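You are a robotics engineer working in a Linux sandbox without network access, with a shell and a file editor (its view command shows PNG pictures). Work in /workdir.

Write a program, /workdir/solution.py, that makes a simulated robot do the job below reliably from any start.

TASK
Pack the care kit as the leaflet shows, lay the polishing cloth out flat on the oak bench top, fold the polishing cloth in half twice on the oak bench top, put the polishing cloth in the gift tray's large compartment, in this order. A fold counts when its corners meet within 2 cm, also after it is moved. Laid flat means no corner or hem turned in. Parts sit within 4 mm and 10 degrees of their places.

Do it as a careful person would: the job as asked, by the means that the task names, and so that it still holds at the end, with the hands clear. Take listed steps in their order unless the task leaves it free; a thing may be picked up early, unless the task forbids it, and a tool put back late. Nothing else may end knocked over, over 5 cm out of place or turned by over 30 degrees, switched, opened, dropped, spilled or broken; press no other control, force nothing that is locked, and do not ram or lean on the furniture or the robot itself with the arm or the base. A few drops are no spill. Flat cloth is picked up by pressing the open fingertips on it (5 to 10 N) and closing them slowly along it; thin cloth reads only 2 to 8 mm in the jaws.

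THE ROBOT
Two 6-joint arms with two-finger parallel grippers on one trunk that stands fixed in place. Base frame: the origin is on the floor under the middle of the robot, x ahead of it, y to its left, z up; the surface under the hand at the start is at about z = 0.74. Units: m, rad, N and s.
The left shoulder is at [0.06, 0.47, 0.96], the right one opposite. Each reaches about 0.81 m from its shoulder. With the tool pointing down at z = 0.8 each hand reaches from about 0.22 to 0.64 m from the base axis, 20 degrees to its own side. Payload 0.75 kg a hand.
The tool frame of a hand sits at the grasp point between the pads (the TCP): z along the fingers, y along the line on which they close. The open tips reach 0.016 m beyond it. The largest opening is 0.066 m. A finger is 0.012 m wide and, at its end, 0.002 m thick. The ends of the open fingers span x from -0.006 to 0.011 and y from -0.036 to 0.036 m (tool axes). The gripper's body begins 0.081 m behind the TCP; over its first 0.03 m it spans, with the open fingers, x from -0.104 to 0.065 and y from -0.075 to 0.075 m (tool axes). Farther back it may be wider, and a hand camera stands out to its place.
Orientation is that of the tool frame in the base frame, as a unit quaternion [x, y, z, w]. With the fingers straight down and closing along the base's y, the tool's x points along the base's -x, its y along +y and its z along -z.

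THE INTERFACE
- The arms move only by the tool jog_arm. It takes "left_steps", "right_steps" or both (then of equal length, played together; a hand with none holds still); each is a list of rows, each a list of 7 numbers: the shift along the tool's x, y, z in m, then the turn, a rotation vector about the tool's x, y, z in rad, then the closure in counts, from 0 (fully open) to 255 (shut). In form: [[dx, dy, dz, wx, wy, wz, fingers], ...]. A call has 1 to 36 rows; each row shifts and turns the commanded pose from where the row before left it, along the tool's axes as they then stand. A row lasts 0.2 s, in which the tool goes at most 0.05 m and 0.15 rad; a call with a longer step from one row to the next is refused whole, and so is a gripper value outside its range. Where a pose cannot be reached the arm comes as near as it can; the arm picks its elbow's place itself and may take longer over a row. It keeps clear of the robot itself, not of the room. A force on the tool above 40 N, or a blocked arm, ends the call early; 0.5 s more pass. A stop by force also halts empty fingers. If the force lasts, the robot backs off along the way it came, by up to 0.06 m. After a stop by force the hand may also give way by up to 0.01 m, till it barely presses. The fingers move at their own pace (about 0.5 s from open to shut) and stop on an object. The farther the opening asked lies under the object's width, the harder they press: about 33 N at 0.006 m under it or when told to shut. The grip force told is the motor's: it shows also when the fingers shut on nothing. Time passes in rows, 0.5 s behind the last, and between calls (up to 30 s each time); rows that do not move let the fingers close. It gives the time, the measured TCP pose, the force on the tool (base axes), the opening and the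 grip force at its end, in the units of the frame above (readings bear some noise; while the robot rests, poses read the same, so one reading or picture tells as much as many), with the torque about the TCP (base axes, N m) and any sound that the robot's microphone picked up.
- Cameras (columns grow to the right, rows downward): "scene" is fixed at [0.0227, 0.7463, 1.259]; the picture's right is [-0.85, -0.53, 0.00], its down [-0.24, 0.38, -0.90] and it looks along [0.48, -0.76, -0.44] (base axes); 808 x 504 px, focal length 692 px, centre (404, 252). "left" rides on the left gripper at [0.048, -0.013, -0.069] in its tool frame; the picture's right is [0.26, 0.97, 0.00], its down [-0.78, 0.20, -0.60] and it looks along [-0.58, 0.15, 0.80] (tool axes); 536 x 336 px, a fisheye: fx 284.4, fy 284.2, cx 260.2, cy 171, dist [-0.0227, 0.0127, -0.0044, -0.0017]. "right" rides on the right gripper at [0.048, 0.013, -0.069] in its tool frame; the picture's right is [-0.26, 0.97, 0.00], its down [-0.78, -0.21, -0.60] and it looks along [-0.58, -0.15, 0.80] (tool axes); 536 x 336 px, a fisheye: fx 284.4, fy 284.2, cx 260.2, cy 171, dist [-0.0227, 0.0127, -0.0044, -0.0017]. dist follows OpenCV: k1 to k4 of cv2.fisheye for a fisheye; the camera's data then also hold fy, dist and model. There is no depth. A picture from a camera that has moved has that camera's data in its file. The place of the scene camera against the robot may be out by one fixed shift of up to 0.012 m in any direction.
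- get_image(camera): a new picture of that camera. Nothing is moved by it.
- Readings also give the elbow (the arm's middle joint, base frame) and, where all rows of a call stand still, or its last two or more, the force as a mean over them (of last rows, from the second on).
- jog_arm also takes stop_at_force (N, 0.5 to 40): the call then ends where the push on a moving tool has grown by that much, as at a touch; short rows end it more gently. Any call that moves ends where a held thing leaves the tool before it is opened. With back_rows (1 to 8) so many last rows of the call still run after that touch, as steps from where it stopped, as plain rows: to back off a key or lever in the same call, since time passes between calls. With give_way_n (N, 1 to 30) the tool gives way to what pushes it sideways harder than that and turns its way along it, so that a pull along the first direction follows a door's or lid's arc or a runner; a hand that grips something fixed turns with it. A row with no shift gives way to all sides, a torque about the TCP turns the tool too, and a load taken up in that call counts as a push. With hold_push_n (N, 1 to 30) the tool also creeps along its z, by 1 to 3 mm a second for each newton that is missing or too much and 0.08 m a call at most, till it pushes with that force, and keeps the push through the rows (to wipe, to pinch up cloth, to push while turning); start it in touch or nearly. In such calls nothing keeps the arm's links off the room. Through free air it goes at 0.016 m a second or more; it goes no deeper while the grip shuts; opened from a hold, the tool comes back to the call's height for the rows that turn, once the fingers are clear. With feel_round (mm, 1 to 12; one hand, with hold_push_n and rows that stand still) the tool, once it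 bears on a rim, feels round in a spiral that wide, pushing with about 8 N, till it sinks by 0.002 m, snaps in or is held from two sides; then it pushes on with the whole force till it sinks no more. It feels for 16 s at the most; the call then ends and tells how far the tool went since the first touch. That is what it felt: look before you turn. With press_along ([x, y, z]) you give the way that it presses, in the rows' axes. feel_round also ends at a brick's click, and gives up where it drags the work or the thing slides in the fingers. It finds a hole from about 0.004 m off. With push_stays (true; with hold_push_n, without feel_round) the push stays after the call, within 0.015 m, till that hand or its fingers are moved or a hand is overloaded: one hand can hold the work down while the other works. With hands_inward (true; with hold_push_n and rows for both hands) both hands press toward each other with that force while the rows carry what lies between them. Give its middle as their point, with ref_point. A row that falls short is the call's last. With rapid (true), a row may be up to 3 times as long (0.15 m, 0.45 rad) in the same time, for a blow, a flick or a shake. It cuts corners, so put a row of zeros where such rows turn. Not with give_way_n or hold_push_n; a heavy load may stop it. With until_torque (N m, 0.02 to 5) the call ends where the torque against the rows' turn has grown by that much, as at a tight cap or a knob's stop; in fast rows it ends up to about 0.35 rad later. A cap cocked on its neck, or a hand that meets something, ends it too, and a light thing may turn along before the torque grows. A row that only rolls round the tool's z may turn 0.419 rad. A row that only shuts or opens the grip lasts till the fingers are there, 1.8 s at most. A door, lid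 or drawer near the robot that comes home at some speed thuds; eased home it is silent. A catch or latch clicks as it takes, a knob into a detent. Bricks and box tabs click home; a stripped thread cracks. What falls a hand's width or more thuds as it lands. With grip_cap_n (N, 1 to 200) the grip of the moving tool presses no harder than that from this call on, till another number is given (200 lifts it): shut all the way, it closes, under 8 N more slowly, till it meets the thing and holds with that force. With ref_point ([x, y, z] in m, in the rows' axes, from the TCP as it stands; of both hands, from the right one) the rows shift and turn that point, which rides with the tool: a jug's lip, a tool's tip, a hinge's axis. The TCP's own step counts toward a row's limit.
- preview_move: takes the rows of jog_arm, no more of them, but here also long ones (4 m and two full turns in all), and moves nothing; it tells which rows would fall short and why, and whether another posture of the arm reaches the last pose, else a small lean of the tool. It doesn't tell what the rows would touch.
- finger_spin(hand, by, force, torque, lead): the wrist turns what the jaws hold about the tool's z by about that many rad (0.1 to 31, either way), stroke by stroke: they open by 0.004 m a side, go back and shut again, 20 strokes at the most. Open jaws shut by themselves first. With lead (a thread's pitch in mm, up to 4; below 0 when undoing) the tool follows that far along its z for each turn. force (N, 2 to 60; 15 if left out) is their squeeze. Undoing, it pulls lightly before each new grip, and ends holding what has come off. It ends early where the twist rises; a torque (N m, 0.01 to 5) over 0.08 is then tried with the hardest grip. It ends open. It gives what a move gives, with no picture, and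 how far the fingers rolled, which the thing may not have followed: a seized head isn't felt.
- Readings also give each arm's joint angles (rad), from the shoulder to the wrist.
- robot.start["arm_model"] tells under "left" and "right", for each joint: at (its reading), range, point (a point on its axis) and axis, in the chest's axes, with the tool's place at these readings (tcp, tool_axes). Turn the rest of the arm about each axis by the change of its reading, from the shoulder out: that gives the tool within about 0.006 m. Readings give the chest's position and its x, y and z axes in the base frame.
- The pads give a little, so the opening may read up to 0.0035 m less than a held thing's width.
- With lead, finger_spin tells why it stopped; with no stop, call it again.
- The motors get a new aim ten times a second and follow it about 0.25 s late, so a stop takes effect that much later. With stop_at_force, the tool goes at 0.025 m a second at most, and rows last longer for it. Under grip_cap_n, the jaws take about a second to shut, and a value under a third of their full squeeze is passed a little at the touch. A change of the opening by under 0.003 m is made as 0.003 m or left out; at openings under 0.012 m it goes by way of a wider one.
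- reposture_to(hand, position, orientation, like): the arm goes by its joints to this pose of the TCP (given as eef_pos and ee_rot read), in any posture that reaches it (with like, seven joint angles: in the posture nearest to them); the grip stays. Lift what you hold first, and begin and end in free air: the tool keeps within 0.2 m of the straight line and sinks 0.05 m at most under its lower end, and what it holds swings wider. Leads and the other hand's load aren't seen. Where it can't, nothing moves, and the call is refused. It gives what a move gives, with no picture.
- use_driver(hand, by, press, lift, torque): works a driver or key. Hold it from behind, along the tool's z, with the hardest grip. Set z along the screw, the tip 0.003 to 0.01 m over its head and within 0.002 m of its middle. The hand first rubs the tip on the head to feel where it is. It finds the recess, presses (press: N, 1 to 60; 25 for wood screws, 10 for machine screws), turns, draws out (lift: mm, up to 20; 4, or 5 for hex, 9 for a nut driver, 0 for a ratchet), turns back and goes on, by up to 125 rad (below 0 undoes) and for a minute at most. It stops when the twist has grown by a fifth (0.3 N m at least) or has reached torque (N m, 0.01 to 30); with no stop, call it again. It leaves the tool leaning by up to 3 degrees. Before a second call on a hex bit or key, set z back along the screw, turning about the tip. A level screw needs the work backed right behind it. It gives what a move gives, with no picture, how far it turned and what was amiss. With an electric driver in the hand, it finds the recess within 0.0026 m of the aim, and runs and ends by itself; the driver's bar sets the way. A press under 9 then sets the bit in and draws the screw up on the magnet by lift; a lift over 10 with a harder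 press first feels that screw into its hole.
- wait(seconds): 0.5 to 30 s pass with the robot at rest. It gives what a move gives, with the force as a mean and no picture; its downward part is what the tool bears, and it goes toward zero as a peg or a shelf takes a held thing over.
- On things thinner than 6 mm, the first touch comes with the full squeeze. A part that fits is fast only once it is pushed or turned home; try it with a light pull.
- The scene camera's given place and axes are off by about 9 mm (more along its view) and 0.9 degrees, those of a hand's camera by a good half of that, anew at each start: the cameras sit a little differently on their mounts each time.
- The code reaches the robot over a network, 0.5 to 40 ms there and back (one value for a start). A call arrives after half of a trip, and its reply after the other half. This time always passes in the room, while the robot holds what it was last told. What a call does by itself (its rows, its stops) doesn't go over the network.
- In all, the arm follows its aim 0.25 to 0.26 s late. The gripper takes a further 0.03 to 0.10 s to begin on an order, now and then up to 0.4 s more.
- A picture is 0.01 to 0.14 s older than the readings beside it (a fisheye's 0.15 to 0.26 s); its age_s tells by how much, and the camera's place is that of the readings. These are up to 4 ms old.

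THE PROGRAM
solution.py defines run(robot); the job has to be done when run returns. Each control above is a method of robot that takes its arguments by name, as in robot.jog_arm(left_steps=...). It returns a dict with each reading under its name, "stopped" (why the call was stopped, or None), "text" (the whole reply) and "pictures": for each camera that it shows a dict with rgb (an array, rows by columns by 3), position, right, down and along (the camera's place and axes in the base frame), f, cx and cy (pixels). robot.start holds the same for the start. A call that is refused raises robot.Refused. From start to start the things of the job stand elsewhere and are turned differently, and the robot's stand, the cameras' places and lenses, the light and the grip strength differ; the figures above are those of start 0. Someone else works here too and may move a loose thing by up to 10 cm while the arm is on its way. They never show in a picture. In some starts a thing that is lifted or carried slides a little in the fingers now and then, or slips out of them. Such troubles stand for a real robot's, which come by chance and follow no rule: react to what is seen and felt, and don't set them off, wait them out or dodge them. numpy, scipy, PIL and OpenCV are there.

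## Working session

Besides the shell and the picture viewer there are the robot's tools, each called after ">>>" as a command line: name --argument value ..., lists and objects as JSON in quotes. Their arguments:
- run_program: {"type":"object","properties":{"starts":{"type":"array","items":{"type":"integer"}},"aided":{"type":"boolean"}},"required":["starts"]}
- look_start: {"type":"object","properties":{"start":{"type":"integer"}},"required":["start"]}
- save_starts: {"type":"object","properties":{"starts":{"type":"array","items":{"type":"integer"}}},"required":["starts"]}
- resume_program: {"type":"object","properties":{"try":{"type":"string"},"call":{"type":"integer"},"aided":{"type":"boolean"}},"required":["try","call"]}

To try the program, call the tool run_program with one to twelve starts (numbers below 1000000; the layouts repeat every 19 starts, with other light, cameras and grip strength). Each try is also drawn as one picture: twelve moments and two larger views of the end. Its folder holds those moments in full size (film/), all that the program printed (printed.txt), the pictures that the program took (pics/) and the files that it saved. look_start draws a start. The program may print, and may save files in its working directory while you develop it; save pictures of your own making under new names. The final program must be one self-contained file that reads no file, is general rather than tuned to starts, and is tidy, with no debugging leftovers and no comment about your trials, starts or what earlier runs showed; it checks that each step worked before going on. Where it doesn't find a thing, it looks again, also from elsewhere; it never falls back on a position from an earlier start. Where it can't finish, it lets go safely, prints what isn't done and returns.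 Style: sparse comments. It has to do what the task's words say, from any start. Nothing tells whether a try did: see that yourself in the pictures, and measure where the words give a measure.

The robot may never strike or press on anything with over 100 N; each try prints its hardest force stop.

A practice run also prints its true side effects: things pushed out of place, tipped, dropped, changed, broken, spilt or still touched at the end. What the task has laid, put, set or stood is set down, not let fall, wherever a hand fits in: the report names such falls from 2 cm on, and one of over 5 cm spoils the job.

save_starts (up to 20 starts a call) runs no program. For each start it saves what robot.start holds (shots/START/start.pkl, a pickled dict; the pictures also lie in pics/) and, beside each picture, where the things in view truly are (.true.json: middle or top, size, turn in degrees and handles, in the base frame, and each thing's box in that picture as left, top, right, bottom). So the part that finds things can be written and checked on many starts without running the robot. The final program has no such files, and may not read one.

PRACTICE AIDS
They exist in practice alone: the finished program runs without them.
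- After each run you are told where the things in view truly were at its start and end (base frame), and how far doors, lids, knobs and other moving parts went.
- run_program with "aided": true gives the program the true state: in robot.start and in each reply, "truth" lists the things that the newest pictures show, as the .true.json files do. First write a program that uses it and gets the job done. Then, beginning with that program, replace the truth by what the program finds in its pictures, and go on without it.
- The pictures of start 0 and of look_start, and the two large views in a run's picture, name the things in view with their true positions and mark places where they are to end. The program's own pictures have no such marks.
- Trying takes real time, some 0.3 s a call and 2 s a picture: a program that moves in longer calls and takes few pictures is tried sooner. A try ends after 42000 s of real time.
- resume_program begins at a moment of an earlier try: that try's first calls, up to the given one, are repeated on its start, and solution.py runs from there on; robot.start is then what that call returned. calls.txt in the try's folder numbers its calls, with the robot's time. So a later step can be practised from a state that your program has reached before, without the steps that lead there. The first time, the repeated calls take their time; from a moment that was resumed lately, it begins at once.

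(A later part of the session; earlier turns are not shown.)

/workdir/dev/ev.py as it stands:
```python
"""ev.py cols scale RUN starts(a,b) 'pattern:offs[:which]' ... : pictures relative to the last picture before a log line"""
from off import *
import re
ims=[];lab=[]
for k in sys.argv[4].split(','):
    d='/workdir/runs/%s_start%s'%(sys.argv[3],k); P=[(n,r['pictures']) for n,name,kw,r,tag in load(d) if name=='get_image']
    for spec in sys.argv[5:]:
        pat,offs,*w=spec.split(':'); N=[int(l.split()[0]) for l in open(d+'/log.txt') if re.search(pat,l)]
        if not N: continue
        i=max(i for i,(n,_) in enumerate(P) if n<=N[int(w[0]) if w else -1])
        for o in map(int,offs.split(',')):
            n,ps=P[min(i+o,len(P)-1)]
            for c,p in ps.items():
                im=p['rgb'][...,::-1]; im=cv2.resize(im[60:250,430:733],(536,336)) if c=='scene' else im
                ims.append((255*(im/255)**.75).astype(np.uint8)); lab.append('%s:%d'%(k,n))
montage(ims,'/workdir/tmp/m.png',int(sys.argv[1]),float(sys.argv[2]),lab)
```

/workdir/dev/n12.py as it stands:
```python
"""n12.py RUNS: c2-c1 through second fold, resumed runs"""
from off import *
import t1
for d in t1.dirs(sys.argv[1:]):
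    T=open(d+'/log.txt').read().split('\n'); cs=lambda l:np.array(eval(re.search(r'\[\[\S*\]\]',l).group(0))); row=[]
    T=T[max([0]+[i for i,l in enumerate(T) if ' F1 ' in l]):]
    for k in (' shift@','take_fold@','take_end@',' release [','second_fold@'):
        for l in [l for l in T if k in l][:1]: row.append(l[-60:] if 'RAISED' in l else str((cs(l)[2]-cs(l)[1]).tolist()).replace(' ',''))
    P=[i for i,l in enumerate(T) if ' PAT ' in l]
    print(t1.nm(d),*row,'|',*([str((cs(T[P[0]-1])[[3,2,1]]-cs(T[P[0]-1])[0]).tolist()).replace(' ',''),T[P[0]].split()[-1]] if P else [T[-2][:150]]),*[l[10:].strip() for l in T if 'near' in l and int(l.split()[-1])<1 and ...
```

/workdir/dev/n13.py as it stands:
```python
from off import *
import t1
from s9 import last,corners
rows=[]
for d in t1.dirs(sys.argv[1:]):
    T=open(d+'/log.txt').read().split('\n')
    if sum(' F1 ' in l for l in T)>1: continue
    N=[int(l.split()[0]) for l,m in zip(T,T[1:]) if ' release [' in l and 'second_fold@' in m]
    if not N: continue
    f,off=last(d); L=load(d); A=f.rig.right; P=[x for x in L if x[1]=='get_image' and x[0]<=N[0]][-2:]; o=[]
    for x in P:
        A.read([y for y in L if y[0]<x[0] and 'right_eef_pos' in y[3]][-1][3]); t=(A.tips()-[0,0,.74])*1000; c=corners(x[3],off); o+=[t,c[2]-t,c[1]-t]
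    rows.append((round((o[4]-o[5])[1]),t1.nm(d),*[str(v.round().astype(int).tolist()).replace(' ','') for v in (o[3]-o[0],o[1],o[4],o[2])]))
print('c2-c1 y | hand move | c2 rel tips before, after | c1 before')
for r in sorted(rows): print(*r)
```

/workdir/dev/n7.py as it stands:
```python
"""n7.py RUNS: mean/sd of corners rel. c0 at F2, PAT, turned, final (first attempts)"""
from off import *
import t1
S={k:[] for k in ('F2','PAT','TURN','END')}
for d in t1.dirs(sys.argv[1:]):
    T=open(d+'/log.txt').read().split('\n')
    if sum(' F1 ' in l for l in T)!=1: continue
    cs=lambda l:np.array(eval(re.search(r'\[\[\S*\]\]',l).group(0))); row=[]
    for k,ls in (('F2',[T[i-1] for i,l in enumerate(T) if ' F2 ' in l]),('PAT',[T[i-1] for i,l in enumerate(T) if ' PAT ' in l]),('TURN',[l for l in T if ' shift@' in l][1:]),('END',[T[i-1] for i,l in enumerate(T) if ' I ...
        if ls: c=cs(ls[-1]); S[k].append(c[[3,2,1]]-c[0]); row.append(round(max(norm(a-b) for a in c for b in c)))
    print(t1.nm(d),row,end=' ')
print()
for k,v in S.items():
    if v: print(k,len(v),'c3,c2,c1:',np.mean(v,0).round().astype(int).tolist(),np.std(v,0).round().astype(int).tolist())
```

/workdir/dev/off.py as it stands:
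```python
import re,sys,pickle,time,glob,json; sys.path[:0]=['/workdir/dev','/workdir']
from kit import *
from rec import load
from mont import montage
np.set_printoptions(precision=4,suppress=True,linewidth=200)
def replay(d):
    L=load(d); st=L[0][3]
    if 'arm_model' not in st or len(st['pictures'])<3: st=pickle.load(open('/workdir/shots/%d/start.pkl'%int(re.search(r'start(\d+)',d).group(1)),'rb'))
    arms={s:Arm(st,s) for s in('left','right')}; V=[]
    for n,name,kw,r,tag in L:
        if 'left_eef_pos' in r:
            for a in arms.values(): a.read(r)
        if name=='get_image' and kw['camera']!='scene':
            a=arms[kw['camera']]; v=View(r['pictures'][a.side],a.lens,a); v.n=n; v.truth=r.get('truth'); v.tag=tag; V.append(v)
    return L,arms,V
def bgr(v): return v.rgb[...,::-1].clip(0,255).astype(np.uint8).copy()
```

>>> run_program --starts '[1004,1010,142,143,144,145,146,147,148,149,150,151]' --aided true

```text
start 1004: the program ran to its end; ended at 843 s after 470 calls; force stops 0; side effects: none; picture: runs/174_start1004/film.png
truly, at the start (base frame, m): silver dip jar middle [0.446, 0.282, 0.772], turned -124.0 degrees; gem wash bottle middle [0.578, 0.291, 0.786], turned -110.0 degrees; rouge stick middle [0.343, 0.338, 0.75], turned 179.0 degrees; polish stick middle [0.526, 0.342, 0.75], turned 180.0 degrees; buffing block middle [0.306, 0.265, 0.771], turned 180.0 degrees; polishing cloth middle [0.532, -0.412, 0.759], its own corners [[0.575, -0.292, 0.781], [0.416, -0.378, 0.745], [0.477, -0.525, 0.745], [0.633, -0.431, 0.747]], 40% lying open; oak bench top top [0.645, 0.085, 0.74], turned -90.0 degrees; gift tray's large compartment top [0.396, 0.085, 0.745], turned -90.0 degrees; care goods board middle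 [0.444, 0.26, 0.744], turned -90.0 degrees; gift tray middle [0.43, 0.085, 0.753], turned -90.0 degrees
truly, at the end (base frame, m): silver dip jar middle [0.519, 0.128, 0.769], turned -152.0 degrees; gem wash bottle middle [0.519, 0.078, 0.783], turned -127.0 degrees; rouge stick middle [0.518, 0.176, 0.777], turned 63.0 degrees; polish stick middle [0.519, -0.005, 0.777], turned -61.0 degrees; buffing block middle [0.519, 0.035, 0.768], turned -90.0 degrees; polishing cloth middle [0.39, 0.079, 0.749], its own corners [[0.318, 0.015, 0.746], [0.318, 0.017, 0.755], [0.321, 0.018, 0.752], [0.327, 0.012, 0.748]], 26% lying open; oak bench top top [0.645, 0.085, 0.74], turned -90.0 degrees; gift tray's large compartment top [0.395, 0.084, 0.745], turned -89.0 degrees; small basket middle [0.527, -0.412, 0.77], turned -67.0 degrees; care goods board middle [0.444, 0.26, 0.744], turned -90.0 degrees

start 1010: the program ran to its end; ended at 880 s after 505 calls; force stops 0; side effects: none; picture: runs/174_start1010/film.png
truly, at the start (base frame, m): silver dip jar middle [0.446, 0.293, 0.772], turned 47.0 degrees; gem wash bottle middle [0.625, 0.213, 0.778], turned 59.0 degrees; rouge stick middle [0.556, 0.27, 0.78], turned -42.0 degrees; polish stick middle [0.342, 0.206, 0.77], turned -174.0 degrees; buffing block middle [0.355, 0.333, 0.751], turned 110.0 degrees; polishing cloth middle [0.482, -0.459, 0.759], its own corners [[0.591, -0.393, 0.781], [0.413, -0.36, 0.745], [0.369, -0.514, 0.745], [0.55, -0.537, 0.747]], 40% lying open; oak bench top top [0.645, 0.085, 0.74], turned -90.0 degrees; gift tray's large compartment top [0.396, 0.085, 0.745], turned -90.0 degrees; care goods board middle [0.44, 0.265, 0.744], turned -90.0 degrees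; gift tray middle [0.43, 0.085, 0.753], turned -90.0 degrees
truly, at the end (base frame, m): silver dip jar middle [0.518, 0.129, 0.769], turned 23.0 degrees; gem wash bottle middle [0.52, 0.078, 0.783], turned 22.0 degrees; rouge stick middle [0.518, 0.175, 0.777], turned -78.0 degrees; polish stick middle [0.519, -0.003, 0.777], turned -138.0 degrees; buffing block middle [0.52, 0.035, 0.768], turned -90.0 degrees; polishing cloth middle [0.391, 0.072, 0.749], its own corners [[0.325, 0.005, 0.746], [0.324, 0.004, 0.755], [0.322, 0.007, 0.749], [0.331, 0.006, 0.748]], 26% lying open; oak bench top top [0.645, 0.085, 0.74], turned -90.0 degrees; gift tray's large compartment top [0.395, 0.084, 0.745], turned -89.0 degrees; small basket middle [0.473, -0.457, 0.77], turned -106.0 degrees; care goods board middle [0.44, 0.266, 0.744], turned -90.0 degrees; teal t-shirt middle [0.627, 0.63, 0.766], its own corners (two of the hem, then the upper outer ends) [[0.604, 0.685, 0.746], [0.651, 0.66, 0.742], [0.593, 0.621, 0.741], [0.773, 0.632, 0.747]], the middle of its top edge [0.665, 0.591, 0.742], 20% lying open

start 142: the program ran to its end; ended at 836 s after 460 calls; force stops 0; side effects: none; picture: runs/174_start142/film.png
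truly, at the start (base frame, m): silver dip jar middle [0.3, 0.265, 0.772], turned 167.0 degrees; gem wash bottle middle [0.578, 0.233, 0.786], turned 119.0 degrees; rouge stick middle [0.497, 0.294, 0.78], turned 12.0 degrees; polish stick middle [0.57, 0.352, 0.75], turned 1.0 degrees; buffing block middle [0.378, 0.333, 0.751], turned -90.0 degrees; polishing cloth middle [0.505, -0.325, 0.759], its own corners [[0.587, -0.227, 0.781], [0.408, -0.253, 0.745], [0.416, -0.413, 0.745], [0.595, -0.376, 0.747]], 40% lying open; oak bench top top [0.645, 0.085, 0.74], turned -90.0 degrees; gift tray's large compartment top [0.396, 0.085, 0.745], turned -90.0 degrees; small basket middle [0.502, -0.324, 0.77], turned -87.0 degrees; care goods board middle [0.44, 0.265, 0.744], turned -90.0 degrees; gift tray middle [0.43, 0.085, 0.753], turned -90.0 degrees
truly, at the end (base frame, m): silver dip jar middle [0.521, 0.128, 0.769], turned 82.0 degrees; gem wash bottle middle [0.52, 0.076, 0.783], turned 92.0 degrees; rouge stick middle [0.52, 0.173, 0.777], turned -19.0 degrees; polish stick middle [0.519, -0.006, 0.777], turned -62.0 degrees; buffing block middle [0.52, 0.034, 0.768], turned -90.0 degrees; polishing cloth middle [0.398, 0.082, 0.751], its own corners [[0.331, 0.024, 0.746], [0.33, 0.01, 0.746], [0.33, 0.026, 0.749], [0.338, 0.026, 0.747]], 26% lying open; oak bench top top [0.645, 0.085, 0.74], turned -90.0 degrees; gift tray's large compartment top [0.396, 0.084, 0.745], turned -90.0 degrees; small basket middle [0.501, -0.327, 0.77], turned -87.0 degrees; care goods board middle [0.44, 0.265, 0.744], turned -90.0 degrees; teal t-shirt middle [0.627, 0.63, 0.766], its own corners (two of the hem, then the upper outer ends) [[0.604, 0.685, 0.746], [0.651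, 0.66, 0.742], [0.593, 0.621, 0.741], [0.773, 0.632, 0.747]], the middle of its top edge [0.665, 0.591, 0.742], 20% lying open

start 143: the program ran to its end; ended at 939 s after 517 calls; force stops 0; side effects: none; picture: runs/174_start143/film.png
truly, at the start (base frame, m): silver dip jar middle [0.447, 0.243, 0.772], turned -78.0 degrees; gem wash bottle middle [0.627, 0.261, 0.756], turned 88.0 degrees; rouge stick middle [0.301, 0.342, 0.75], turned 0.0 degrees; polish stick middle [0.315, 0.206, 0.77], turned 113.0 degrees; buffing block middle [0.326, 0.265, 0.771], turned -90.0 degrees; polishing cloth middle [0.592, -0.406, 0.759], its own corners [[0.633, -0.285, 0.781], [0.475, -0.374, 0.745], [0.54, -0.52, 0.745], [0.694, -0.422, 0.747]], 40% lying open; oak bench top top [0.645, 0.085, 0.74], turned -90.0 degrees; gift tray's large compartment top [0.396, 0.085, 0.745], turned -90.0 degrees; gift tray middle [0.43, 0.085, 0.753], turned -90.0 degrees; care goods board middle [0.44, 0.265, 0.744], turned -90.0 degrees
truly, at the end (base frame, m): silver dip jar middle [0.52, 0.131, 0.769], turned -104.0 degrees; gem wash bottle middle [0.52, 0.08, 0.783], turned -66.0 degrees; rouge stick middle [0.519, 0.176, 0.777], turned 120.0 degrees; polish stick middle [0.52, -0.002, 0.777], turned 148.0 degrees; buffing block middle [0.519, 0.038, 0.768], turned 91.0 degrees; polishing cloth middle [0.393, 0.083, 0.75], its own corners [[0.324, 0.019, 0.746], [0.32, 0.022, 0.753], [0.321, 0.025, 0.75], [0.329, 0.018, 0.748]], 26% lying open; oak bench top top [0.645, 0.085, 0.74], turned -90.0 degrees; gift tray's large compartment top [0.396, 0.086, 0.745], turned -90.0 degrees; care goods board middle [0.438, 0.266, 0.744], turned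 -90.0 degrees; small basket middle [0.584, -0.409, 0.77], turned -67.0 degrees

start 144: the program ran to its end; ended at 803 s after 472 calls; force stops 0; side effects: none; picture: runs/174_start144/film.png
truly, at the start (base frame, m): silver dip jar middle [0.449, 0.317, 0.768], turned -91.0 degrees; gem wash bottle middle [0.508, 0.237, 0.786], turned 137.0 degrees; rouge stick middle [0.498, 0.298, 0.78], turned -154.0 degrees; polish stick middle [0.386, 0.204, 0.771], turned -105.0 degrees; buffing block middle [0.285, 0.256, 0.768], turned -104.0 degrees; polishing cloth middle [0.662, -0.488, 0.759], its own corners [[0.777, -0.434, 0.781], [0.604, -0.381, 0.745], [0.543, -0.529, 0.745], [0.72, -0.573, 0.747]], 41% lying open; oak bench top top [0.645, 0.085, 0.74], turned -90.0 degrees; gift tray's large compartment top [0.396, 0.085, 0.745], turned -90.0 degrees; care goods board middle [0.448, 0.265, 0.744], turned -88.0 degrees; gift tray middle [0.43, 0.085, 0.753], turned -90.0 degrees
truly, at the end (base frame, m): silver dip jar middle [0.518, 0.13, 0.769], turned -48.0 degrees; gem wash bottle middle [0.518, 0.078, 0.783], turned 124.0 degrees; rouge stick middle [0.518, 0.176, 0.777], turned 172.0 degrees; polish stick middle [0.518, -0.003, 0.777], turned -72.0 degrees; buffing block middle [0.519, 0.035, 0.768], turned 91.0 degrees; polishing cloth middle [0.395, 0.074, 0.75], its own corners [[0.329, 0.014, 0.746], [0.338, -0.003, 0.746], [0.335, 0.011, 0.748], [0.335, 0.015, 0.748]], 26% lying open; oak bench top top [0.645, 0.085, 0.74], turned -90.0 degrees; gift tray's large compartment top [0.395, 0.086, 0.745], turned -90.0 degrees; care goods board middle [0.448, 0.265, 0.744], turned -88.0 degrees; small basket middle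 [0.653, -0.484, 0.77], turned -112.0 degrees; teal t-shirt middle [0.627, 0.63, 0.766], its own corners (two of the hem, then the upper outer ends) [[0.604, 0.685, 0.746], [0.651, 0.66, 0.742], [0.593, 0.621, 0.741], [0.773, 0.632, 0.747]], the middle of its top edge [0.665, 0.591, 0.742], 20% lying open

start 145: the program ran to its end; ended at 902 s after 525 calls; force stops 0; side effects: none; picture: runs/174_start145/film.png
truly, at the start (base frame, m): silver dip jar middle [0.455, 0.251, 0.772], turned -118.0 degrees; gem wash bottle middle [0.636, 0.231, 0.755], turned -93.0 degrees; rouge stick middle [0.391, 0.206, 0.769], turned 108.0 degrees; polish stick middle [0.277, 0.283, 0.772], turned 47.0 degrees; buffing block middle [0.34, 0.315, 0.768], turned -17.0 degrees; polishing cloth middle [0.513, -0.402, 0.759], its own corners [[0.621, -0.333, 0.781], [0.442, -0.305, 0.745], [0.402, -0.459, 0.745], [0.583, -0.478, 0.747]], 41% lying open; oak bench top top [0.645, 0.085, 0.74], turned -90.0 degrees; gift tray's large compartment top [0.396, 0.085, 0.745], turned -90.0 degrees; care goods board middle [0.44, 0.265, 0.744], turned -90.0 degrees; gift tray middle [0.43, 0.085, 0.753], turned -90.0 degrees; small basket middle [0.51, -0.4, 0.77], turned -105.0 degrees
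truly, at the end (base frame, m): silver dip jar middle [0.517, 0.129, 0.769], turned -153.0 degrees; gem wash bottle middle [0.517, 0.078, 0.783], turned 138.0 degrees; rouge stick middle [0.519, 0.176, 0.777], turned 131.0 degrees; polish stick middle [0.518, -0.006, 0.777], turned 95.0 degrees; buffing block middle [0.517, 0.035, 0.768], turned -91.0 degrees; polishing cloth middle [0.385, 0.072, 0.75], its own corners [[0.32, 0.008, 0.746], [0.315, 0.01, 0.757], [0.315, 0.006, 0.748], [0.323, 0.01, 0.748]], 27% lying open; oak bench top top [0.645, 0.085, 0.74], turned -90.0 degrees; gift tray's large compartment top [0.394, 0.086, 0.745], turned -90.0 degrees; small basket middle [0.506, -0.4, 0.77], turned -104.0 degrees; care goods board middle [0.44, 0.265, 0.744], turned -90.0 degrees

start 146: the program ran to its end; ended at 865 s after 478 calls; force stops 0; side effects: none; picture: runs/174_start146/film.png
truly, at the start (base frame, m): silver dip jar middle [0.489, 0.235, 0.772], turned 81.0 degrees; gem wash bottle middle [0.398, 0.267, 0.786], turned -148.0 degrees; rouge stick middle [0.336, 0.341, 0.75], turned 180.0 degrees; polish stick middle [0.285, 0.35, 0.75], turned 6.0 degrees; buffing block middle [0.326, 0.265, 0.771], turned -90.0 degrees; polishing cloth middle [0.705, -0.418, 0.759], its own corners [[0.786, -0.319, 0.781], [0.607, -0.347, 0.745], [0.616, -0.507, 0.745], [0.795, -0.469, 0.747]], 40% lying open; oak bench top top [0.645, 0.085, 0.74], turned -90.0 degrees; gift tray's large compartment top [0.396, 0.085, 0.745], turned -90.0 degrees; care goods board middle [0.44, 0.265, 0.744], turned -90.0 degrees; gift tray middle [0.43, 0.085, 0.753], turned -90.0 degrees; care kit leaflet middle [0.751, 0.112, 0.873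], turned -101.0 degrees
truly, at the end (base frame, m): silver dip jar middle [0.517, 0.13, 0.769], turned 65.0 degrees; gem wash bottle middle [0.518, 0.08, 0.783], turned 138.0 degrees; rouge stick middle [0.517, 0.177, 0.777], turned 9.0 degrees; polish stick middle [0.516, -0.003, 0.777], turned 120.0 degrees; buffing block middle [0.516, 0.037, 0.768], turned 90.0 degrees; polishing cloth middle [0.394, 0.083, 0.75], its own corners [[0.325, 0.017, 0.747], [0.326, 0.019, 0.755], [0.327, 0.02, 0.749], [0.332, 0.016, 0.748]], 25% lying open; oak bench top top [0.645, 0.085, 0.74], turned -90.0 degrees; gift tray's large compartment top [0.393, 0.087, 0.745], turned -90.0 degrees; care goods board middle [0.44, 0.265, 0.744], turned -90.0 degrees; teal t-shirt middle [0.627, 0.63, 0.766], its own corners (two of the hem, then the upper outer ends) [[0.604, 0.685, 0.746], [0.651, 0.66, 0.742], [0.593, 0.621, 0.741], [0.773, 0.632, 0.747]], the middle of its top edge [0.665, 0.591, 0.742], 20% lying open

start 147: the program ran to its end; ended at 865 s after 487 calls; force stops 0; side effects: none; picture: runs/174_start147/film.png
truly, at the start (base frame, m): silver dip jar middle [0.396, 0.267, 0.772], turned -87.0 degrees; gem wash bottle middle [0.567, 0.206, 0.755], turned 38.0 degrees; rouge stick middle [0.412, 0.22, 0.772], turned -92.0 degrees; polish stick middle [0.295, 0.251, 0.78], turned 23.0 degrees; buffing block middle [0.489, 0.278, 0.771], turned -87.0 degrees; polishing cloth middle [0.67, -0.454, 0.759], its own corners [[0.745, -0.351, 0.781], [0.568, -0.389, 0.745], [0.587, -0.548, 0.745], [0.763, -0.5, 0.747]], 39% lying open; oak bench top top [0.595, 0.085, 0.74], turned -90.0 degrees; gift tray's large compartment top [0.346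, 0.085, 0.745], turned -90.0 degrees; gift tray middle [0.38, 0.085, 0.753], turned -90.0 degrees; care goods board middle [0.393, 0.267, 0.744], turned -87.0 degrees; care kit leaflet middle [0.716, 0.157, 0.873], turned -87.0 degrees
truly, at the end (base frame, m): silver dip jar middle [0.47, 0.127, 0.769], turned -49.0 degrees; gem wash bottle middle [0.47, 0.076, 0.783], turned 15.0 degrees; rouge stick middle [0.47, 0.174, 0.777], turned -96.0 degrees; polish stick middle [0.469, -0.004, 0.777], turned -41.0 degrees; buffing block middle [0.468, 0.033, 0.768], turned -90.0 degrees; polishing cloth middle [0.343, 0.085, 0.75], its own corners [[0.278, 0.017, 0.746], [0.273, 0.019, 0.756], [0.278, 0.019, 0.75], [0.284, 0.019, 0.748]], 26% lying open; oak bench top top [0.595, 0.085, 0.74], turned -90.0 degrees; gift tray's large compartment top [0.346, 0.085, 0.745], turned -90.0 degrees; care goods board middle [0.392, 0.269, 0.744], turned -87.0 degrees; teal t-shirt middle [0.577, 0.63, 0.766], its own corners (two of the hem, then the upper outer ends) [[0.554, 0.685, 0.746], [0.601, 0.66, 0.742], [0.543, 0.621, 0.741], [0.723, 0.632, 0.747]], the middle of its top edge [0.615, 0.591, 0.742], 20% lying open; small basket middle [0.66, -0.454, 0.77], turned -84.0 degrees; gift tray middle [0.381, 0.085, 0.753], turned -90.0 degrees

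start 148: the program ran to its end; ended at 894 s after 500 calls; force stops 0; side effects: none; picture: runs/174_start148/film.png
truly, at the start (base frame, m): silver dip jar middle [0.51, 0.313, 0.769], turned 92.0 degrees; gem wash bottle middle [0.389, 0.298, 0.786], turned 175.0 degrees; rouge stick middle [0.513, 0.249, 0.78], turned 118.0 degrees; polish stick middle [0.433, 0.285, 0.78], turned -125.0 degrees; buffing block middle [0.267, 0.323, 0.751], turned -74.0 degrees; polishing cloth middle [0.49, -0.396, 0.759], its own corners [[0.601, -0.332, 0.781], [0.424, -0.294, 0.745], [0.375, -0.447, 0.745], [0.555, -0.475, 0.747]], 40% lying open; oak bench top top [0.645, 0.085, 0.74], turned -90.0 degrees; gift tray's large compartment top [0.395, 0.085, 0.745], turned -90.0 degrees; gift tray middle [0.43, 0.085, 0.753], turned -90.0 degrees; care goods board middle [0.443, 0.276, 0.744], turned -99.0 degrees; small basket middle [0.487, -0.394, 0.77], turned -108.0 degrees
truly, at the end (base frame, m): silver dip jar middle [0.518, 0.132, 0.769], turned -48.0 degrees; gem wash bottle middle [0.518, 0.08, 0.783], turned -141.0 degrees; rouge stick middle [0.517, 0.178, 0.777], turned 82.0 degrees; polish stick middle [0.518, -0.002, 0.777], turned -27.0 degrees; buffing block middle [0.518, 0.036, 0.768], turned -90.0 degrees; polishing cloth middle [0.393, 0.082, 0.75], its own corners [[0.32, 0.022, 0.746], [0.319, 0.022, 0.753], [0.321, 0.024, 0.75], [0.327, 0.021, 0.747]], 26% lying open; oak bench top top [0.645, 0.085, 0.74], turned -90.0 degrees; gift tray's large compartment top [0.394, 0.087, 0.745], turned -90.0 degrees; small basket middle [0.485, -0.392, 0.77], turned -107.0 degrees; care goods board middle [0.443, 0.276, 0.744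], turned -99.0 degrees

start 149: the program ran to its end; ended at 891 s after 500 calls; force stops 0; side effects: none; picture: runs/174_start149/film.png
truly, at the start (base frame, m): silver dip jar middle [0.446, 0.283, 0.772], turned -124.0 degrees; gem wash bottle middle [0.578, 0.292, 0.786], turned -110.0 degrees; rouge stick middle [0.343, 0.338, 0.75], turned 179.0 degrees; polish stick middle [0.526, 0.342, 0.75], turned 180.0 degrees; buffing block middle [0.306, 0.266, 0.771], turned 180.0 degrees; polishing cloth middle [0.532, -0.412, 0.759], its own corners [[0.576, -0.292, 0.781], [0.416, -0.378, 0.745], [0.478, -0.525, 0.745], [0.633, -0.43, 0.747]], 40% lying open; oak bench top top [0.645, 0.085, 0.74], turned -90.0 degrees; gift tray's large compartment top [0.395, 0.085, 0.745], turned -90.0 degrees; gift tray middle [0.43, 0.085, 0.753], turned -90.0 degrees; care goods board middle [0.444, 0.261, 0.744], turned -90.0 degrees
truly, at the end (base frame, m): silver dip jar middle [0.518, 0.131, 0.769], turned -141.0 degrees; gem wash bottle middle [0.519, 0.08, 0.783], turned -147.0 degrees; rouge stick middle [0.517, 0.177, 0.777], turned 66.0 degrees; polish stick middle [0.52, -0.002, 0.777], turned -50.0 degrees; buffing block middle [0.519, 0.038, 0.768], turned -90.0 degrees; polishing cloth middle [0.39, 0.085, 0.75], its own corners [[0.316, 0.028, 0.746], [0.314, 0.029, 0.755], [0.317, 0.03, 0.75], [0.321, 0.026, 0.748]], 25% lying open; oak bench top top [0.645, 0.085, 0.74], turned -90.0 degrees; gift tray's large compartment top [0.395, 0.086, 0.745], turned -90.0 degrees; small basket middle [0.528, -0.415, 0.77], turned -67.0 degrees; care goods board middle [0.444, 0.261, 0.744], turned -90.0 degrees

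start 150: the program ran to its end; ended at 879 s after 502 calls; force stops 0; side effects: none; picture: runs/174_start150/film.png
truly, at the start (base frame, m): silver dip jar middle [0.481, 0.285, 0.772], turned -170.0 degrees; gem wash bottle middle [0.542, 0.253, 0.786], turned 158.0 degrees; rouge stick middle [0.394, 0.254, 0.78], turned 77.0 degrees; polish stick middle [0.351, 0.206, 0.77], turned -150.0 degrees; buffing block middle [0.337, 0.291, 0.771], turned -96.0 degrees; polishing cloth middle [0.512, -0.339, 0.759], its own corners [[0.617, -0.265, 0.781], [0.437, -0.245, 0.745], [0.404, -0.401, 0.745], [0.586, -0.412, 0.747]], 40% lying open; oak bench top top [0.645, 0.085, 0.74], turned -90.0 degrees; gift tray's large compartment top [0.396, 0.085, 0.745], turned -90.0 degrees; gift tray middle [0.43, 0.085, 0.753], turned -90.0 degrees; care goods board middle [0.44, 0.265, 0.744], turned -90.0 degrees; small basket middle [0.509, -0.337, 0.77], turned -102.0 degrees
truly, at the end (base frame, m): silver dip jar middle [0.52, 0.128, 0.769], turned 170.0 degrees; gem wash bottle middle [0.519, 0.076, 0.783], turned 140.0 degrees; rouge stick middle [0.52, 0.175, 0.777], turned 51.0 degrees; polish stick middle [0.519, -0.005, 0.777], turned -90.0 degrees; buffing block middle [0.519, 0.033, 0.768], turned 90.0 degrees; polishing cloth middle [0.393, 0.072, 0.75], its own corners [[0.326, 0.006, 0.746], [0.33, -0.001, 0.752], [0.329, 0.004, 0.75], [0.332, 0.006, 0.748]], 26% lying open; oak bench top top [0.645, 0.085, 0.74], turned -90.0 degrees; gift tray's large compartment top [0.396, 0.085, 0.745], turned -90.0 degrees; small basket middle [0.507, -0.338, 0.77], turned -102.0 degrees; care goods board middle [0.44, 0.265, 0.744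], turned -90.0 degrees

start 151: the program ran to its end; ended at 872 s after 477 calls; force stops 0; side effects: none; picture: runs/174_start151/film.png
truly, at the start (base frame, m): silver dip jar middle [0.404, 0.25, 0.772], turned -83.0 degrees; gem wash bottle middle [0.462, 0.25, 0.786], turned 39.0 degrees; rouge stick middle [0.344, 0.35, 0.75], turned -1.0 degrees; polish stick middle [0.411, 0.314, 0.772], turned 106.0 degrees; buffing block middle [0.3, 0.213, 0.764], turned 91.0 degrees; polishing cloth middle [0.632, -0.434, 0.759], its own corners [[0.709, -0.332, 0.781], [0.531, -0.367, 0.745], [0.547, -0.526, 0.745], [0.723, -0.481, 0.747]], 41% lying open; oak bench top top [0.645, 0.085, 0.74], turned -90.0 degrees; gift tray's large compartment top [0.396, 0.085, 0.745], turned -90.0 degrees; gift tray middle [0.43, 0.085, 0.753], turned -90.0 degrees; care goods board middle [0.44, 0.265, 0.744], turned -90.0 degrees; small basket middle [0.628, -0.433, 0.77], turned -85.0 degrees
truly, at the end (base frame, m): silver dip jar middle [0.518, 0.128, 0.769], turned -117.0 degrees; gem wash bottle middle [0.519, 0.08, 0.783], turned -25.0 degrees; rouge stick middle [0.518, 0.176, 0.777], turned 138.0 degrees; polish stick middle [0.519, -0.004, 0.777], turned 132.0 degrees; buffing block middle [0.52, 0.035, 0.768], turned 89.0 degrees; polishing cloth middle [0.391, 0.068, 0.75], its own corners [[0.319, 0.018, 0.746], [0.323, -0.001, 0.751], [0.329, -0.014, 0.746], [0.324, 0.018, 0.748]], 30% lying open; oak bench top top [0.645, 0.085, 0.74], turned -90.0 degrees; gift tray's large compartment top [0.395, 0.085, 0.745], turned -90.0 degrees; care goods board middle [0.44, 0.265, 0.744], turned -90.0 degrees; small basket middle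 [0.629, -0.434, 0.77], turned -85.0 degrees
```

```bash
cd /workdir/dev; python3 n7.py 174; python3 n12.py 174 | cut -c1-220; for s in 151 144 142; do echo == $s; sed -n '/ F1 /,$p' ../runs/174_start$s/log.txt | grep -v "^ *[0-9]* *[0-9]* *\(kit\|KIT\)" | head -32 | grep "\[\[" | cut -c1-150; done
```

```text
174_1004 [16, 17, 16, 12] 174_1010 [12, 12, 12, 10] 174_142 [18, 9, 7, 18] 174_143 [9, 9, 11, 11] 174_144 [25, 11, 13, 19] 174_145 [12, 12, 12, 12] 174_146 [9, 10, 10, 10] 174_147 [10, 11, 11, 14] 174_148 [14, 13, 14, 10] 174_149 [10, 12, 14, 10] 174_150 [6, 6, 7, 10] 174_151 [32, 32, 30, 34] 
F2 12 c3,c2,c1: [[1, 5, 2], [6, 3, 6], [3, 0, 12]] [[2, 1, 1], [6, 4, 6], [6, 4, 5]]
PAT 12 c3,c2,c1: [[1, 5, 2], [6, 2, 2], [3, -1, 7]] [[2, 1, 1], [8, 4, 2], [6, 3, 3]]
TURN 12 c3,c2,c1: [[5, 0, 2], [2, -5, 2], [-1, -3, 7]] [[1, 2, 1], [4, 7, 1], [4, 6, 3]]
END 12 c3,c2,c1: [[6, 0, 2], [1, -1, 3], [0, -4, 7]] [[1, 2, 0], [4, 10, 1], [4, 8, 3]]
174_1004 [9,-3,7] [9,-3,7] [8,0,-3] [1,1,-13] [6,7,-6] | [[5,8,0],[1,2,3],[-4,-4,8]] 17
174_1010 [6,-5,1] [6,-5,1] [3,-3,3] [2,-3,-9] [3,0,-8] | [[-1,5,2],[0,-3,3],[-2,-4,10]] 12
174_142 [4,-1,2] [4,-1,2] [3,-1,3] [2,3,-8] [-1,5,-4] | [[-2,6,2],[1,5,3],[4,0,3]] 9
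174_143 [6,-4,6] [6,-3,6] [11,-2,6] [3,0,-11] [3,-1,-6] | [[0,4,2],[2,-3,3],[-2,-3,7]] 9
174_144 [3,-3,5] [4,-4,5] [3,-2,4] [-1,-1,-5] [2,1,-7] | [[0,5,1],[8,7,0],[9,5,2]] 11
174_145 [5,-3,10] [6,-3,11] [7,-4,6] [8,3,-9] [3,-2,-11] | [[0,3,2],[8,-1,0],[6,0,10]] 12
174_146 [9,-3,6] [9,-2,7] [12,-3,6] [6,4,-16] [3,2,-5] | [[2,7,0],[5,2,2],[2,0,7]] 10
174_147 [10,-2,12] [10,-1,12] [7,-1,3] [4,3,-11] [4,3,-9] | [[0,4,2],[9,1,0],[6,-2,9]] 11
174_148 [6,-1,2] [6,-1,2] [4,0,1] [3,1,-12] [4,5,-7] | [[3,7,2],[2,2,4],[-3,-2,10]] 13
174_149 [8,-2,6] [7,-2,6] [4,1,1] [4,3,-13] [6,6,-5] | [[4,5,2],[7,3,4],[1,-6,7]] 12
174_150 [6,-4,2] [7,-5,2] [5,-2,2] [1,0,-9] [1,3,-3] | [[0,5,1],[2,5,3],[0,2,6]] 6
174_151 [0,-4,1] [0,-4,1] [-2,-1,2] [3,-1,1] [8,2,-5] | [[-1,4,3],[30,9,0],[19,5,5]] 32
== 151
 369  669   F1 [[1, 0, -3], [0, 4, -1]]
 374  679     turn@369   w25.5/65.9 [[608,-237,1],[330,-232,1],[330,-236,2],[608,-237,4]] 0.51
 380  687     see@374  share 0.48 c[470, -171] short 80  w25.5/65.9 [[608,-237,1],[330,-232,1],[330,-236,2],[608,-237,4]] 0.51
 380  687    shift@369  share 0.48 c[470, -171] short 80  w25.5/65.9 [[608,-237,1],[330,-232,1],[330,-236,2],[608,-237,4]] 0.51
 386  701     take_fold@381 left  w2.2/65.9 [[608,-237,1],[332,-237,1],[332,-241,2],[608,-237,4]] 0.50
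 393  717     take_corners@388   w2.2/2.2 [[605,-234,1],[331,-246,6],[329,-247,8],[604,-234,4]] 0.49
 393  717    take_end@380   w2.2/2.2 [[605,-234,1],[331,-246,6],[329,-247,8],[604,-234,4]] 0.49
 403  732    release [428, -108, 23] [412, -194, 17] [[426,-235,1],[416,-230,33],[419,-231,34],[425,-230,3]] 0.24
 405  735   second_fold@369   w18.5/18.1 [[426,-235,1],[441,-226,25],[449,-224,20],[424,-230,3]] 0.25
 412  748   see@405  share 0.24 c[389, -152] short 109  w18.5/65.9 [[426,-235,1],[441,-226,25],[449,-224,20],[424,-230,3]] 0.25
 412  748   F2 [[-2, 5, 2], [23, 11, 19], [15, 9, 24]] 26 32
 416  757   pat@412   w18.5/5.9 [[426,-235,1],[445,-230,6],[456,-226,1],[425,-231,4]] 0.27
 417  757   PAT [[30, 9, 0], [-1, 4, 3], [19, 5, 5]] 31 32
 426  776     turn@421   w18.5/65.9 [[311,-307,1],[317,-323,8],[320,-335,2],[316,-305,4]] 0.29
 432  784     see@426  share 0.27 c[388, -255] short 102  w18.5/65.9 [[311,-307,1],[317,-323,8],[320,-335,2],[316,-305,4]] 0.29
 432  784    shift@421  share 0.27 c[388, -255] short 102  w18.5/65.9 [[311,-307,1],[317,-323,8],[320,-335,2],[316,-305,4]] 0.29
 437  792    take_fold@432 right  w18.5/6.7 [[311,-307,1],[317,-322,8],[321,-335,2],[316,-305,3]] 0.29
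 440  800   stow@417   w18.5/29.6 [[319,18,6],[323,2,12],[328,-12,6],[325,19,8]] 0.29
 446  808   see@440  share 0.28 c[393, 68] short 100  w18.5/65.9 [[319,18,6],[323,2,12],[328,-12,6],[325,19,8]] 0.29
 446  808   IN [[9, -30, 0], [6, 1, 2], [4, -16, 6]] 31 31
 450  818   pat@446   w18.5/5.9 [[319,18,6],[323,-1,11],[329,-14,6],[324,18,8]] 0.30
 456  827   see@450  share 0.28 c[392, 66] short 101  w18.5/65.9 [[319,18,6],[323,-1,11],[329,-14,6],[324,18,8]] 0.30
 456  827   IN [[10, -32, 0], [5, 0, 2], [4, -19, 5]] 34 34
 456  827  finish@216   w18.5/65.9 [[319,18,6],[323,-1,11],[329,-14,6],[324,18,8]] 0.30
 456  827  recover@456   w18.5/65.9 [[319,18,6],[323,-1,11],[329,-14,6],[324,18,8]] 0.30
 461  840   see_basket@457  [723, -475] -0 w18.5/65.9 [[319,18,6],[323,-1,11],[329,-14,6],[324,18,8]] 0.30
 471  858   see_basket@467  [632, -430] 6 w18.5/65.9 [[319,18,6],[323,-1,11],[329,-14,6],[324,18,8]] 0.30
== 144
 366  609   F1 [[0, 0, -4], [-4, 3, -5]]
 371  618     turn@366   w24.6/65.5 [[614,-234,2],[336,-234,1],[339,-237,6],[614,-234,6]] 0.51
 377  626     see@371  share 0.49 c[472, -173] short 78  w24.6/65.5 [[614,-234,2],[336,-234,1],[339,-237,6],[614,-234,6]] 0.51
 377  626    shift@366  share 0.49 c[472, -173] short 78  w24.6/65.5 [[614,-234,2],[336,-234,1],[339,-237,6],[614,-234,6]] 0.51
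 383  640     take_fold@378 left  w2.3/65.5 [[614,-234,2],[338,-239,1],[342,-243,6],[614,-234,6]] 0.50
 390  656     take_corners@385   w2.3/2.7 [[605,-236,2],[338,-241,9],[341,-243,13],[608,-232,7]] 0.47
 390  656    take_end@377   w2.3/2.7 [[605,-236,2],[338,-241,9],[341,-243,13],[608,-232,7]] 0.47
 400  670    release [418, -99, 22] [397, -184, 18] [[415,-221,1],[410,-214,32],[409,-215,27],[416,-216,3]] 0.24
 402  674   second_fold@366   w18.3/17.5 [[415,-221,2],[428,-215,22],[430,-214,15],[416,-216,3]] 0.26
 409  687   see@402  share 0.24 c[375, -140] short 105  w18.3/65.5 [[415,-221,2],[428,-215,22],[430,-214,15],[416,-216,3]] 0.26
 409  687   F2 [[1, 5, 1], [15, 7, 13], [13, 6, 20]] 17 25
 413  696   pat@409   w18.3/5.5 [[416,-221,2],[425,-216,4],[424,-214,2],[416,-216,3]] 0.26
 414  696   PAT [[8, 7, 0], [0, 5, 1], [9, 5, 2]] 11 11
 423  713     turn@418   w18.3/65.9 [[317,-311,1],[322,-323,3],[324,-315,2],[321,-310,3]] 0.26
 429  721     see@423  share 0.24 c[384, -251] short 106  w18.3/65.9 [[317,-311,1],[322,-323,3],[324,-315,2],[321,-310,3]] 0.26
 429  721    shift@418  share 0.24 c[384, -251] short 106  w18.3/65.9 [[317,-311,1],[322,-323,3],[324,-315,2],[321,-310,3]] 0.26
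 434  730    take_fold@429 right  w18.3/6.2 [[316,-311,1],[322,-322,2],[324,-315,2],[321,-310,3]] 0.26
 437  737   stow@414   w18.3/30.4 [[330,13,6],[339,-1,7],[336,11,8],[335,14,8]] 0.26
 443  746   see@437  share 0.26 c[400, 76] short 101  w18.3/65.9 [[330,13,6],[339,-1,7],[336,11,8],[335,14,8]] 0.26
 443  746   IN [[9, -14, 1], [6, -2, 2], [5, 1, 2]] 17 17
 447  756   pat@443   w18.3/5.9 [[329,14,6],[338,-3,6],[335,11,8],[335,15,8]] 0.26
 453  764   see@447  share 0.26 c[399, 75] short 100  w18.3/65.9 [[329,14,6],[338,-3,6],[335,11,8],[335,15,8]] 0.26
 453  764   IN [[9, -17, 0], [6, -3, 2], [6, 1, 2]] 19 19
 453  764  finish@222   w18.3/65.9 [[329,14,6],[338,-3,6],[335,11,8],[335,15,8]] 0.26
 453  764  recover@453   w18.3/65.9 [[329,14,6],[338,-3,6],[335,11,8],[335,15,8]] 0.26
 458  775   see_basket@454  [718, -476] -0 w18.3/65.9 [[329,14,6],[338,-3,6],[335,11,8],[335,15,8]] 0.26
 466  790   see_basket@464  [651, -485] -23 w18.3/65.9 [[329,14,6],[338,-3,6],[335,11,8],[335,15,8]] 0.26
== 142
 352  632   F1 [[2, -5, -9], [-4, 1, -2]]
 357  643     turn@352   w25.3/65.3 [[616,-244,1],[336,-238,1],[340,-239,3],[614,-239,10]] 0.51
 363  651     see@357  share 0.48 c[472, -175] short 79  w25.3/65.3 [[616,-244,1],[336,-238,1],[340,-239,3],[614,-239,10]] 0.51
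 363  651    shift@352  share 0.48 c[472, -175] short 79  w25.3/65.3 [[616,-244,1],[336,-238,1],[340,-239,3],[614,-239,10]] 0.51
 369  664     take_fold@364 left  w3.9/65.3 [[614,-242,1],[336,-243,1],[340,-244,3],[611,-236,10]] 0.50
 376  681     take_corners@371   w3.5/2.5 [[607,-238,1],[334,-245,11],[337,-246,14],[604,-232,10]] 0.47
 376  681    take_end@363   w3.5/2.5 [[607,-238,1],[334,-245,11],[337,-246,14],[604,-232,10]] 0.47
 386  695    release [405, -103, 22] [397, -191, 18] [[425,-225,1],[420,-223,28],[422,-220,20],[423,-219,8]] 0.24
 388  699   second_fold@352   w17.7/18.2 [[425,-225,1],[429,-224,19],[428,-219,15],[423,-219,7]] 0.25
 395  712   see@388  share 0.24 c[366, -149] short 111  w17.7/66.0 [[425,-225,1],[429,-224,19],[428,-219,15],[423,-219,7]] 0.25
 395  712   F2 [[-2, 6, 6], [3, 6, 14], [4, 1, 18]] 8 18
 399  721   pat@395   w17.7/6.2 [[425,-225,1],[429,-225,4],[426,-220,4],[423,-219,3]] 0.25
 400  721   PAT [[-2, 6, 2], [4, 0, 3], [1, 5, 3]] 8 9
 409  740     turn@404   w17.7/66.0 [[315,-322,1],[320,-326,3],[322,-323,2],[320,-319,3]] 0.25
 415  748     see@409  share 0.24 c[377, -255] short 106  w17.7/66.0 [[315,-322,1],[320,-326,3],[322,-323,2],[320,-319,3]] 0.25
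 415  748    shift@404  share 0.24 c[377, -255] short 106  w17.7/66.0 [[315,-322,1],[320,-326,3],[322,-323,2],[320,-319,3]] 0.25
 420  757    take_fold@415 right  w17.7/4.6 [[316,-321,1],[320,-325,3],[323,-322,2],[321,-318,3]] 0.24
 423  765   stow@400   w17.7/29.9 [[331,24,6],[330,10,6],[331,26,9],[338,26,8]] 0.27
 429  773   see@423  share 0.26 c[397, 84] short 103  w17.7/65.8 [[331,24,6],[330,10,6],[331,26,9],[338,26,8]] 0.27
 429  773   IN [[-1, -14, 0], [7, 2, 2], [0, 2, 3]] 18 18
 433  783   pat@429   w17.7/6.0 [[331,24,6],[330,10,6],[330,26,9],[338,26,7]] 0.26
 439  792   see@433  share 0.26 c[395, 81] short 105  w17.7/65.8 [[331,24,6],[330,10,6],[330,26,9],[338,26,7]] 0.26
 439  792   IN [[-1, -14, 0], [7, 2, 1], [-1, 2, 3]] 18 18
 439  792  finish@208   w17.7/65.8 [[331,24,6],[330,10,6],[330,26,9],[338,26,7]] 0.26
 439  792  recover@439   w17.7/65.8 [[331,24,6],[330,10,6],[330,26,9],[338,26,7]] 0.26
 444  803   see_basket@440  [717, -478] -0 w17.7/65.8 [[331,24,6],[330,10,6],[330,26,9],[338,26,7]] 0.26
 454  823   see_basket@450  [496, -324] 3 w17.7/66.0 [[331,24,6],[330,10,6],[330,26,9],[338,26,7]] 0.26
```

```bash
cd /workdir/dev; python3 n13.py 174 | tail -12; python3 ev.py 4 0.62 174 151,144,142,150 'release:-3,-1,0,2'
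```

```text
-3 174_1010 [14,-2,-32] [12,-30,7] [14,-30,5] [7,-27,16]
-1 174_144 [13,-1,-34] [17,-31,5] [12,-31,9] [10,-31,15]
-1 174_151 [13,-5,-37] [11,-39,11] [7,-37,17] [2,-39,14]
0 174_143 [14,2,-35] [14,-32,3] [19,-30,-2] [11,-31,13]
0 174_150 [13,-3,-34] [5,-26,5] [7,-26,3] [2,-26,14]
1 174_1004 [12,-6,-35] [8,-32,2] [10,-31,-1] [6,-32,14]
1 174_148 [11,-3,-35] [9,-31,5] [14,-29,1] [6,-31,15]
3 174_142 [12,-4,-33] [21,-33,8] [25,-29,2] [20,-33,13]
3 174_145 [14,5,-33] [15,-32,6] [18,-29,1] [6,-32,13]
3 174_147 [16,-1,-34] [12,-28,5] [15,-27,1] [6,-30,15]
3 174_149 [14,1,-34] [10,-30,6] [16,-27,0] [7,-30,15]
4 174_146 [13,-2,-34] [13,-27,2] [19,-22,-4] [9,-26,15]
```

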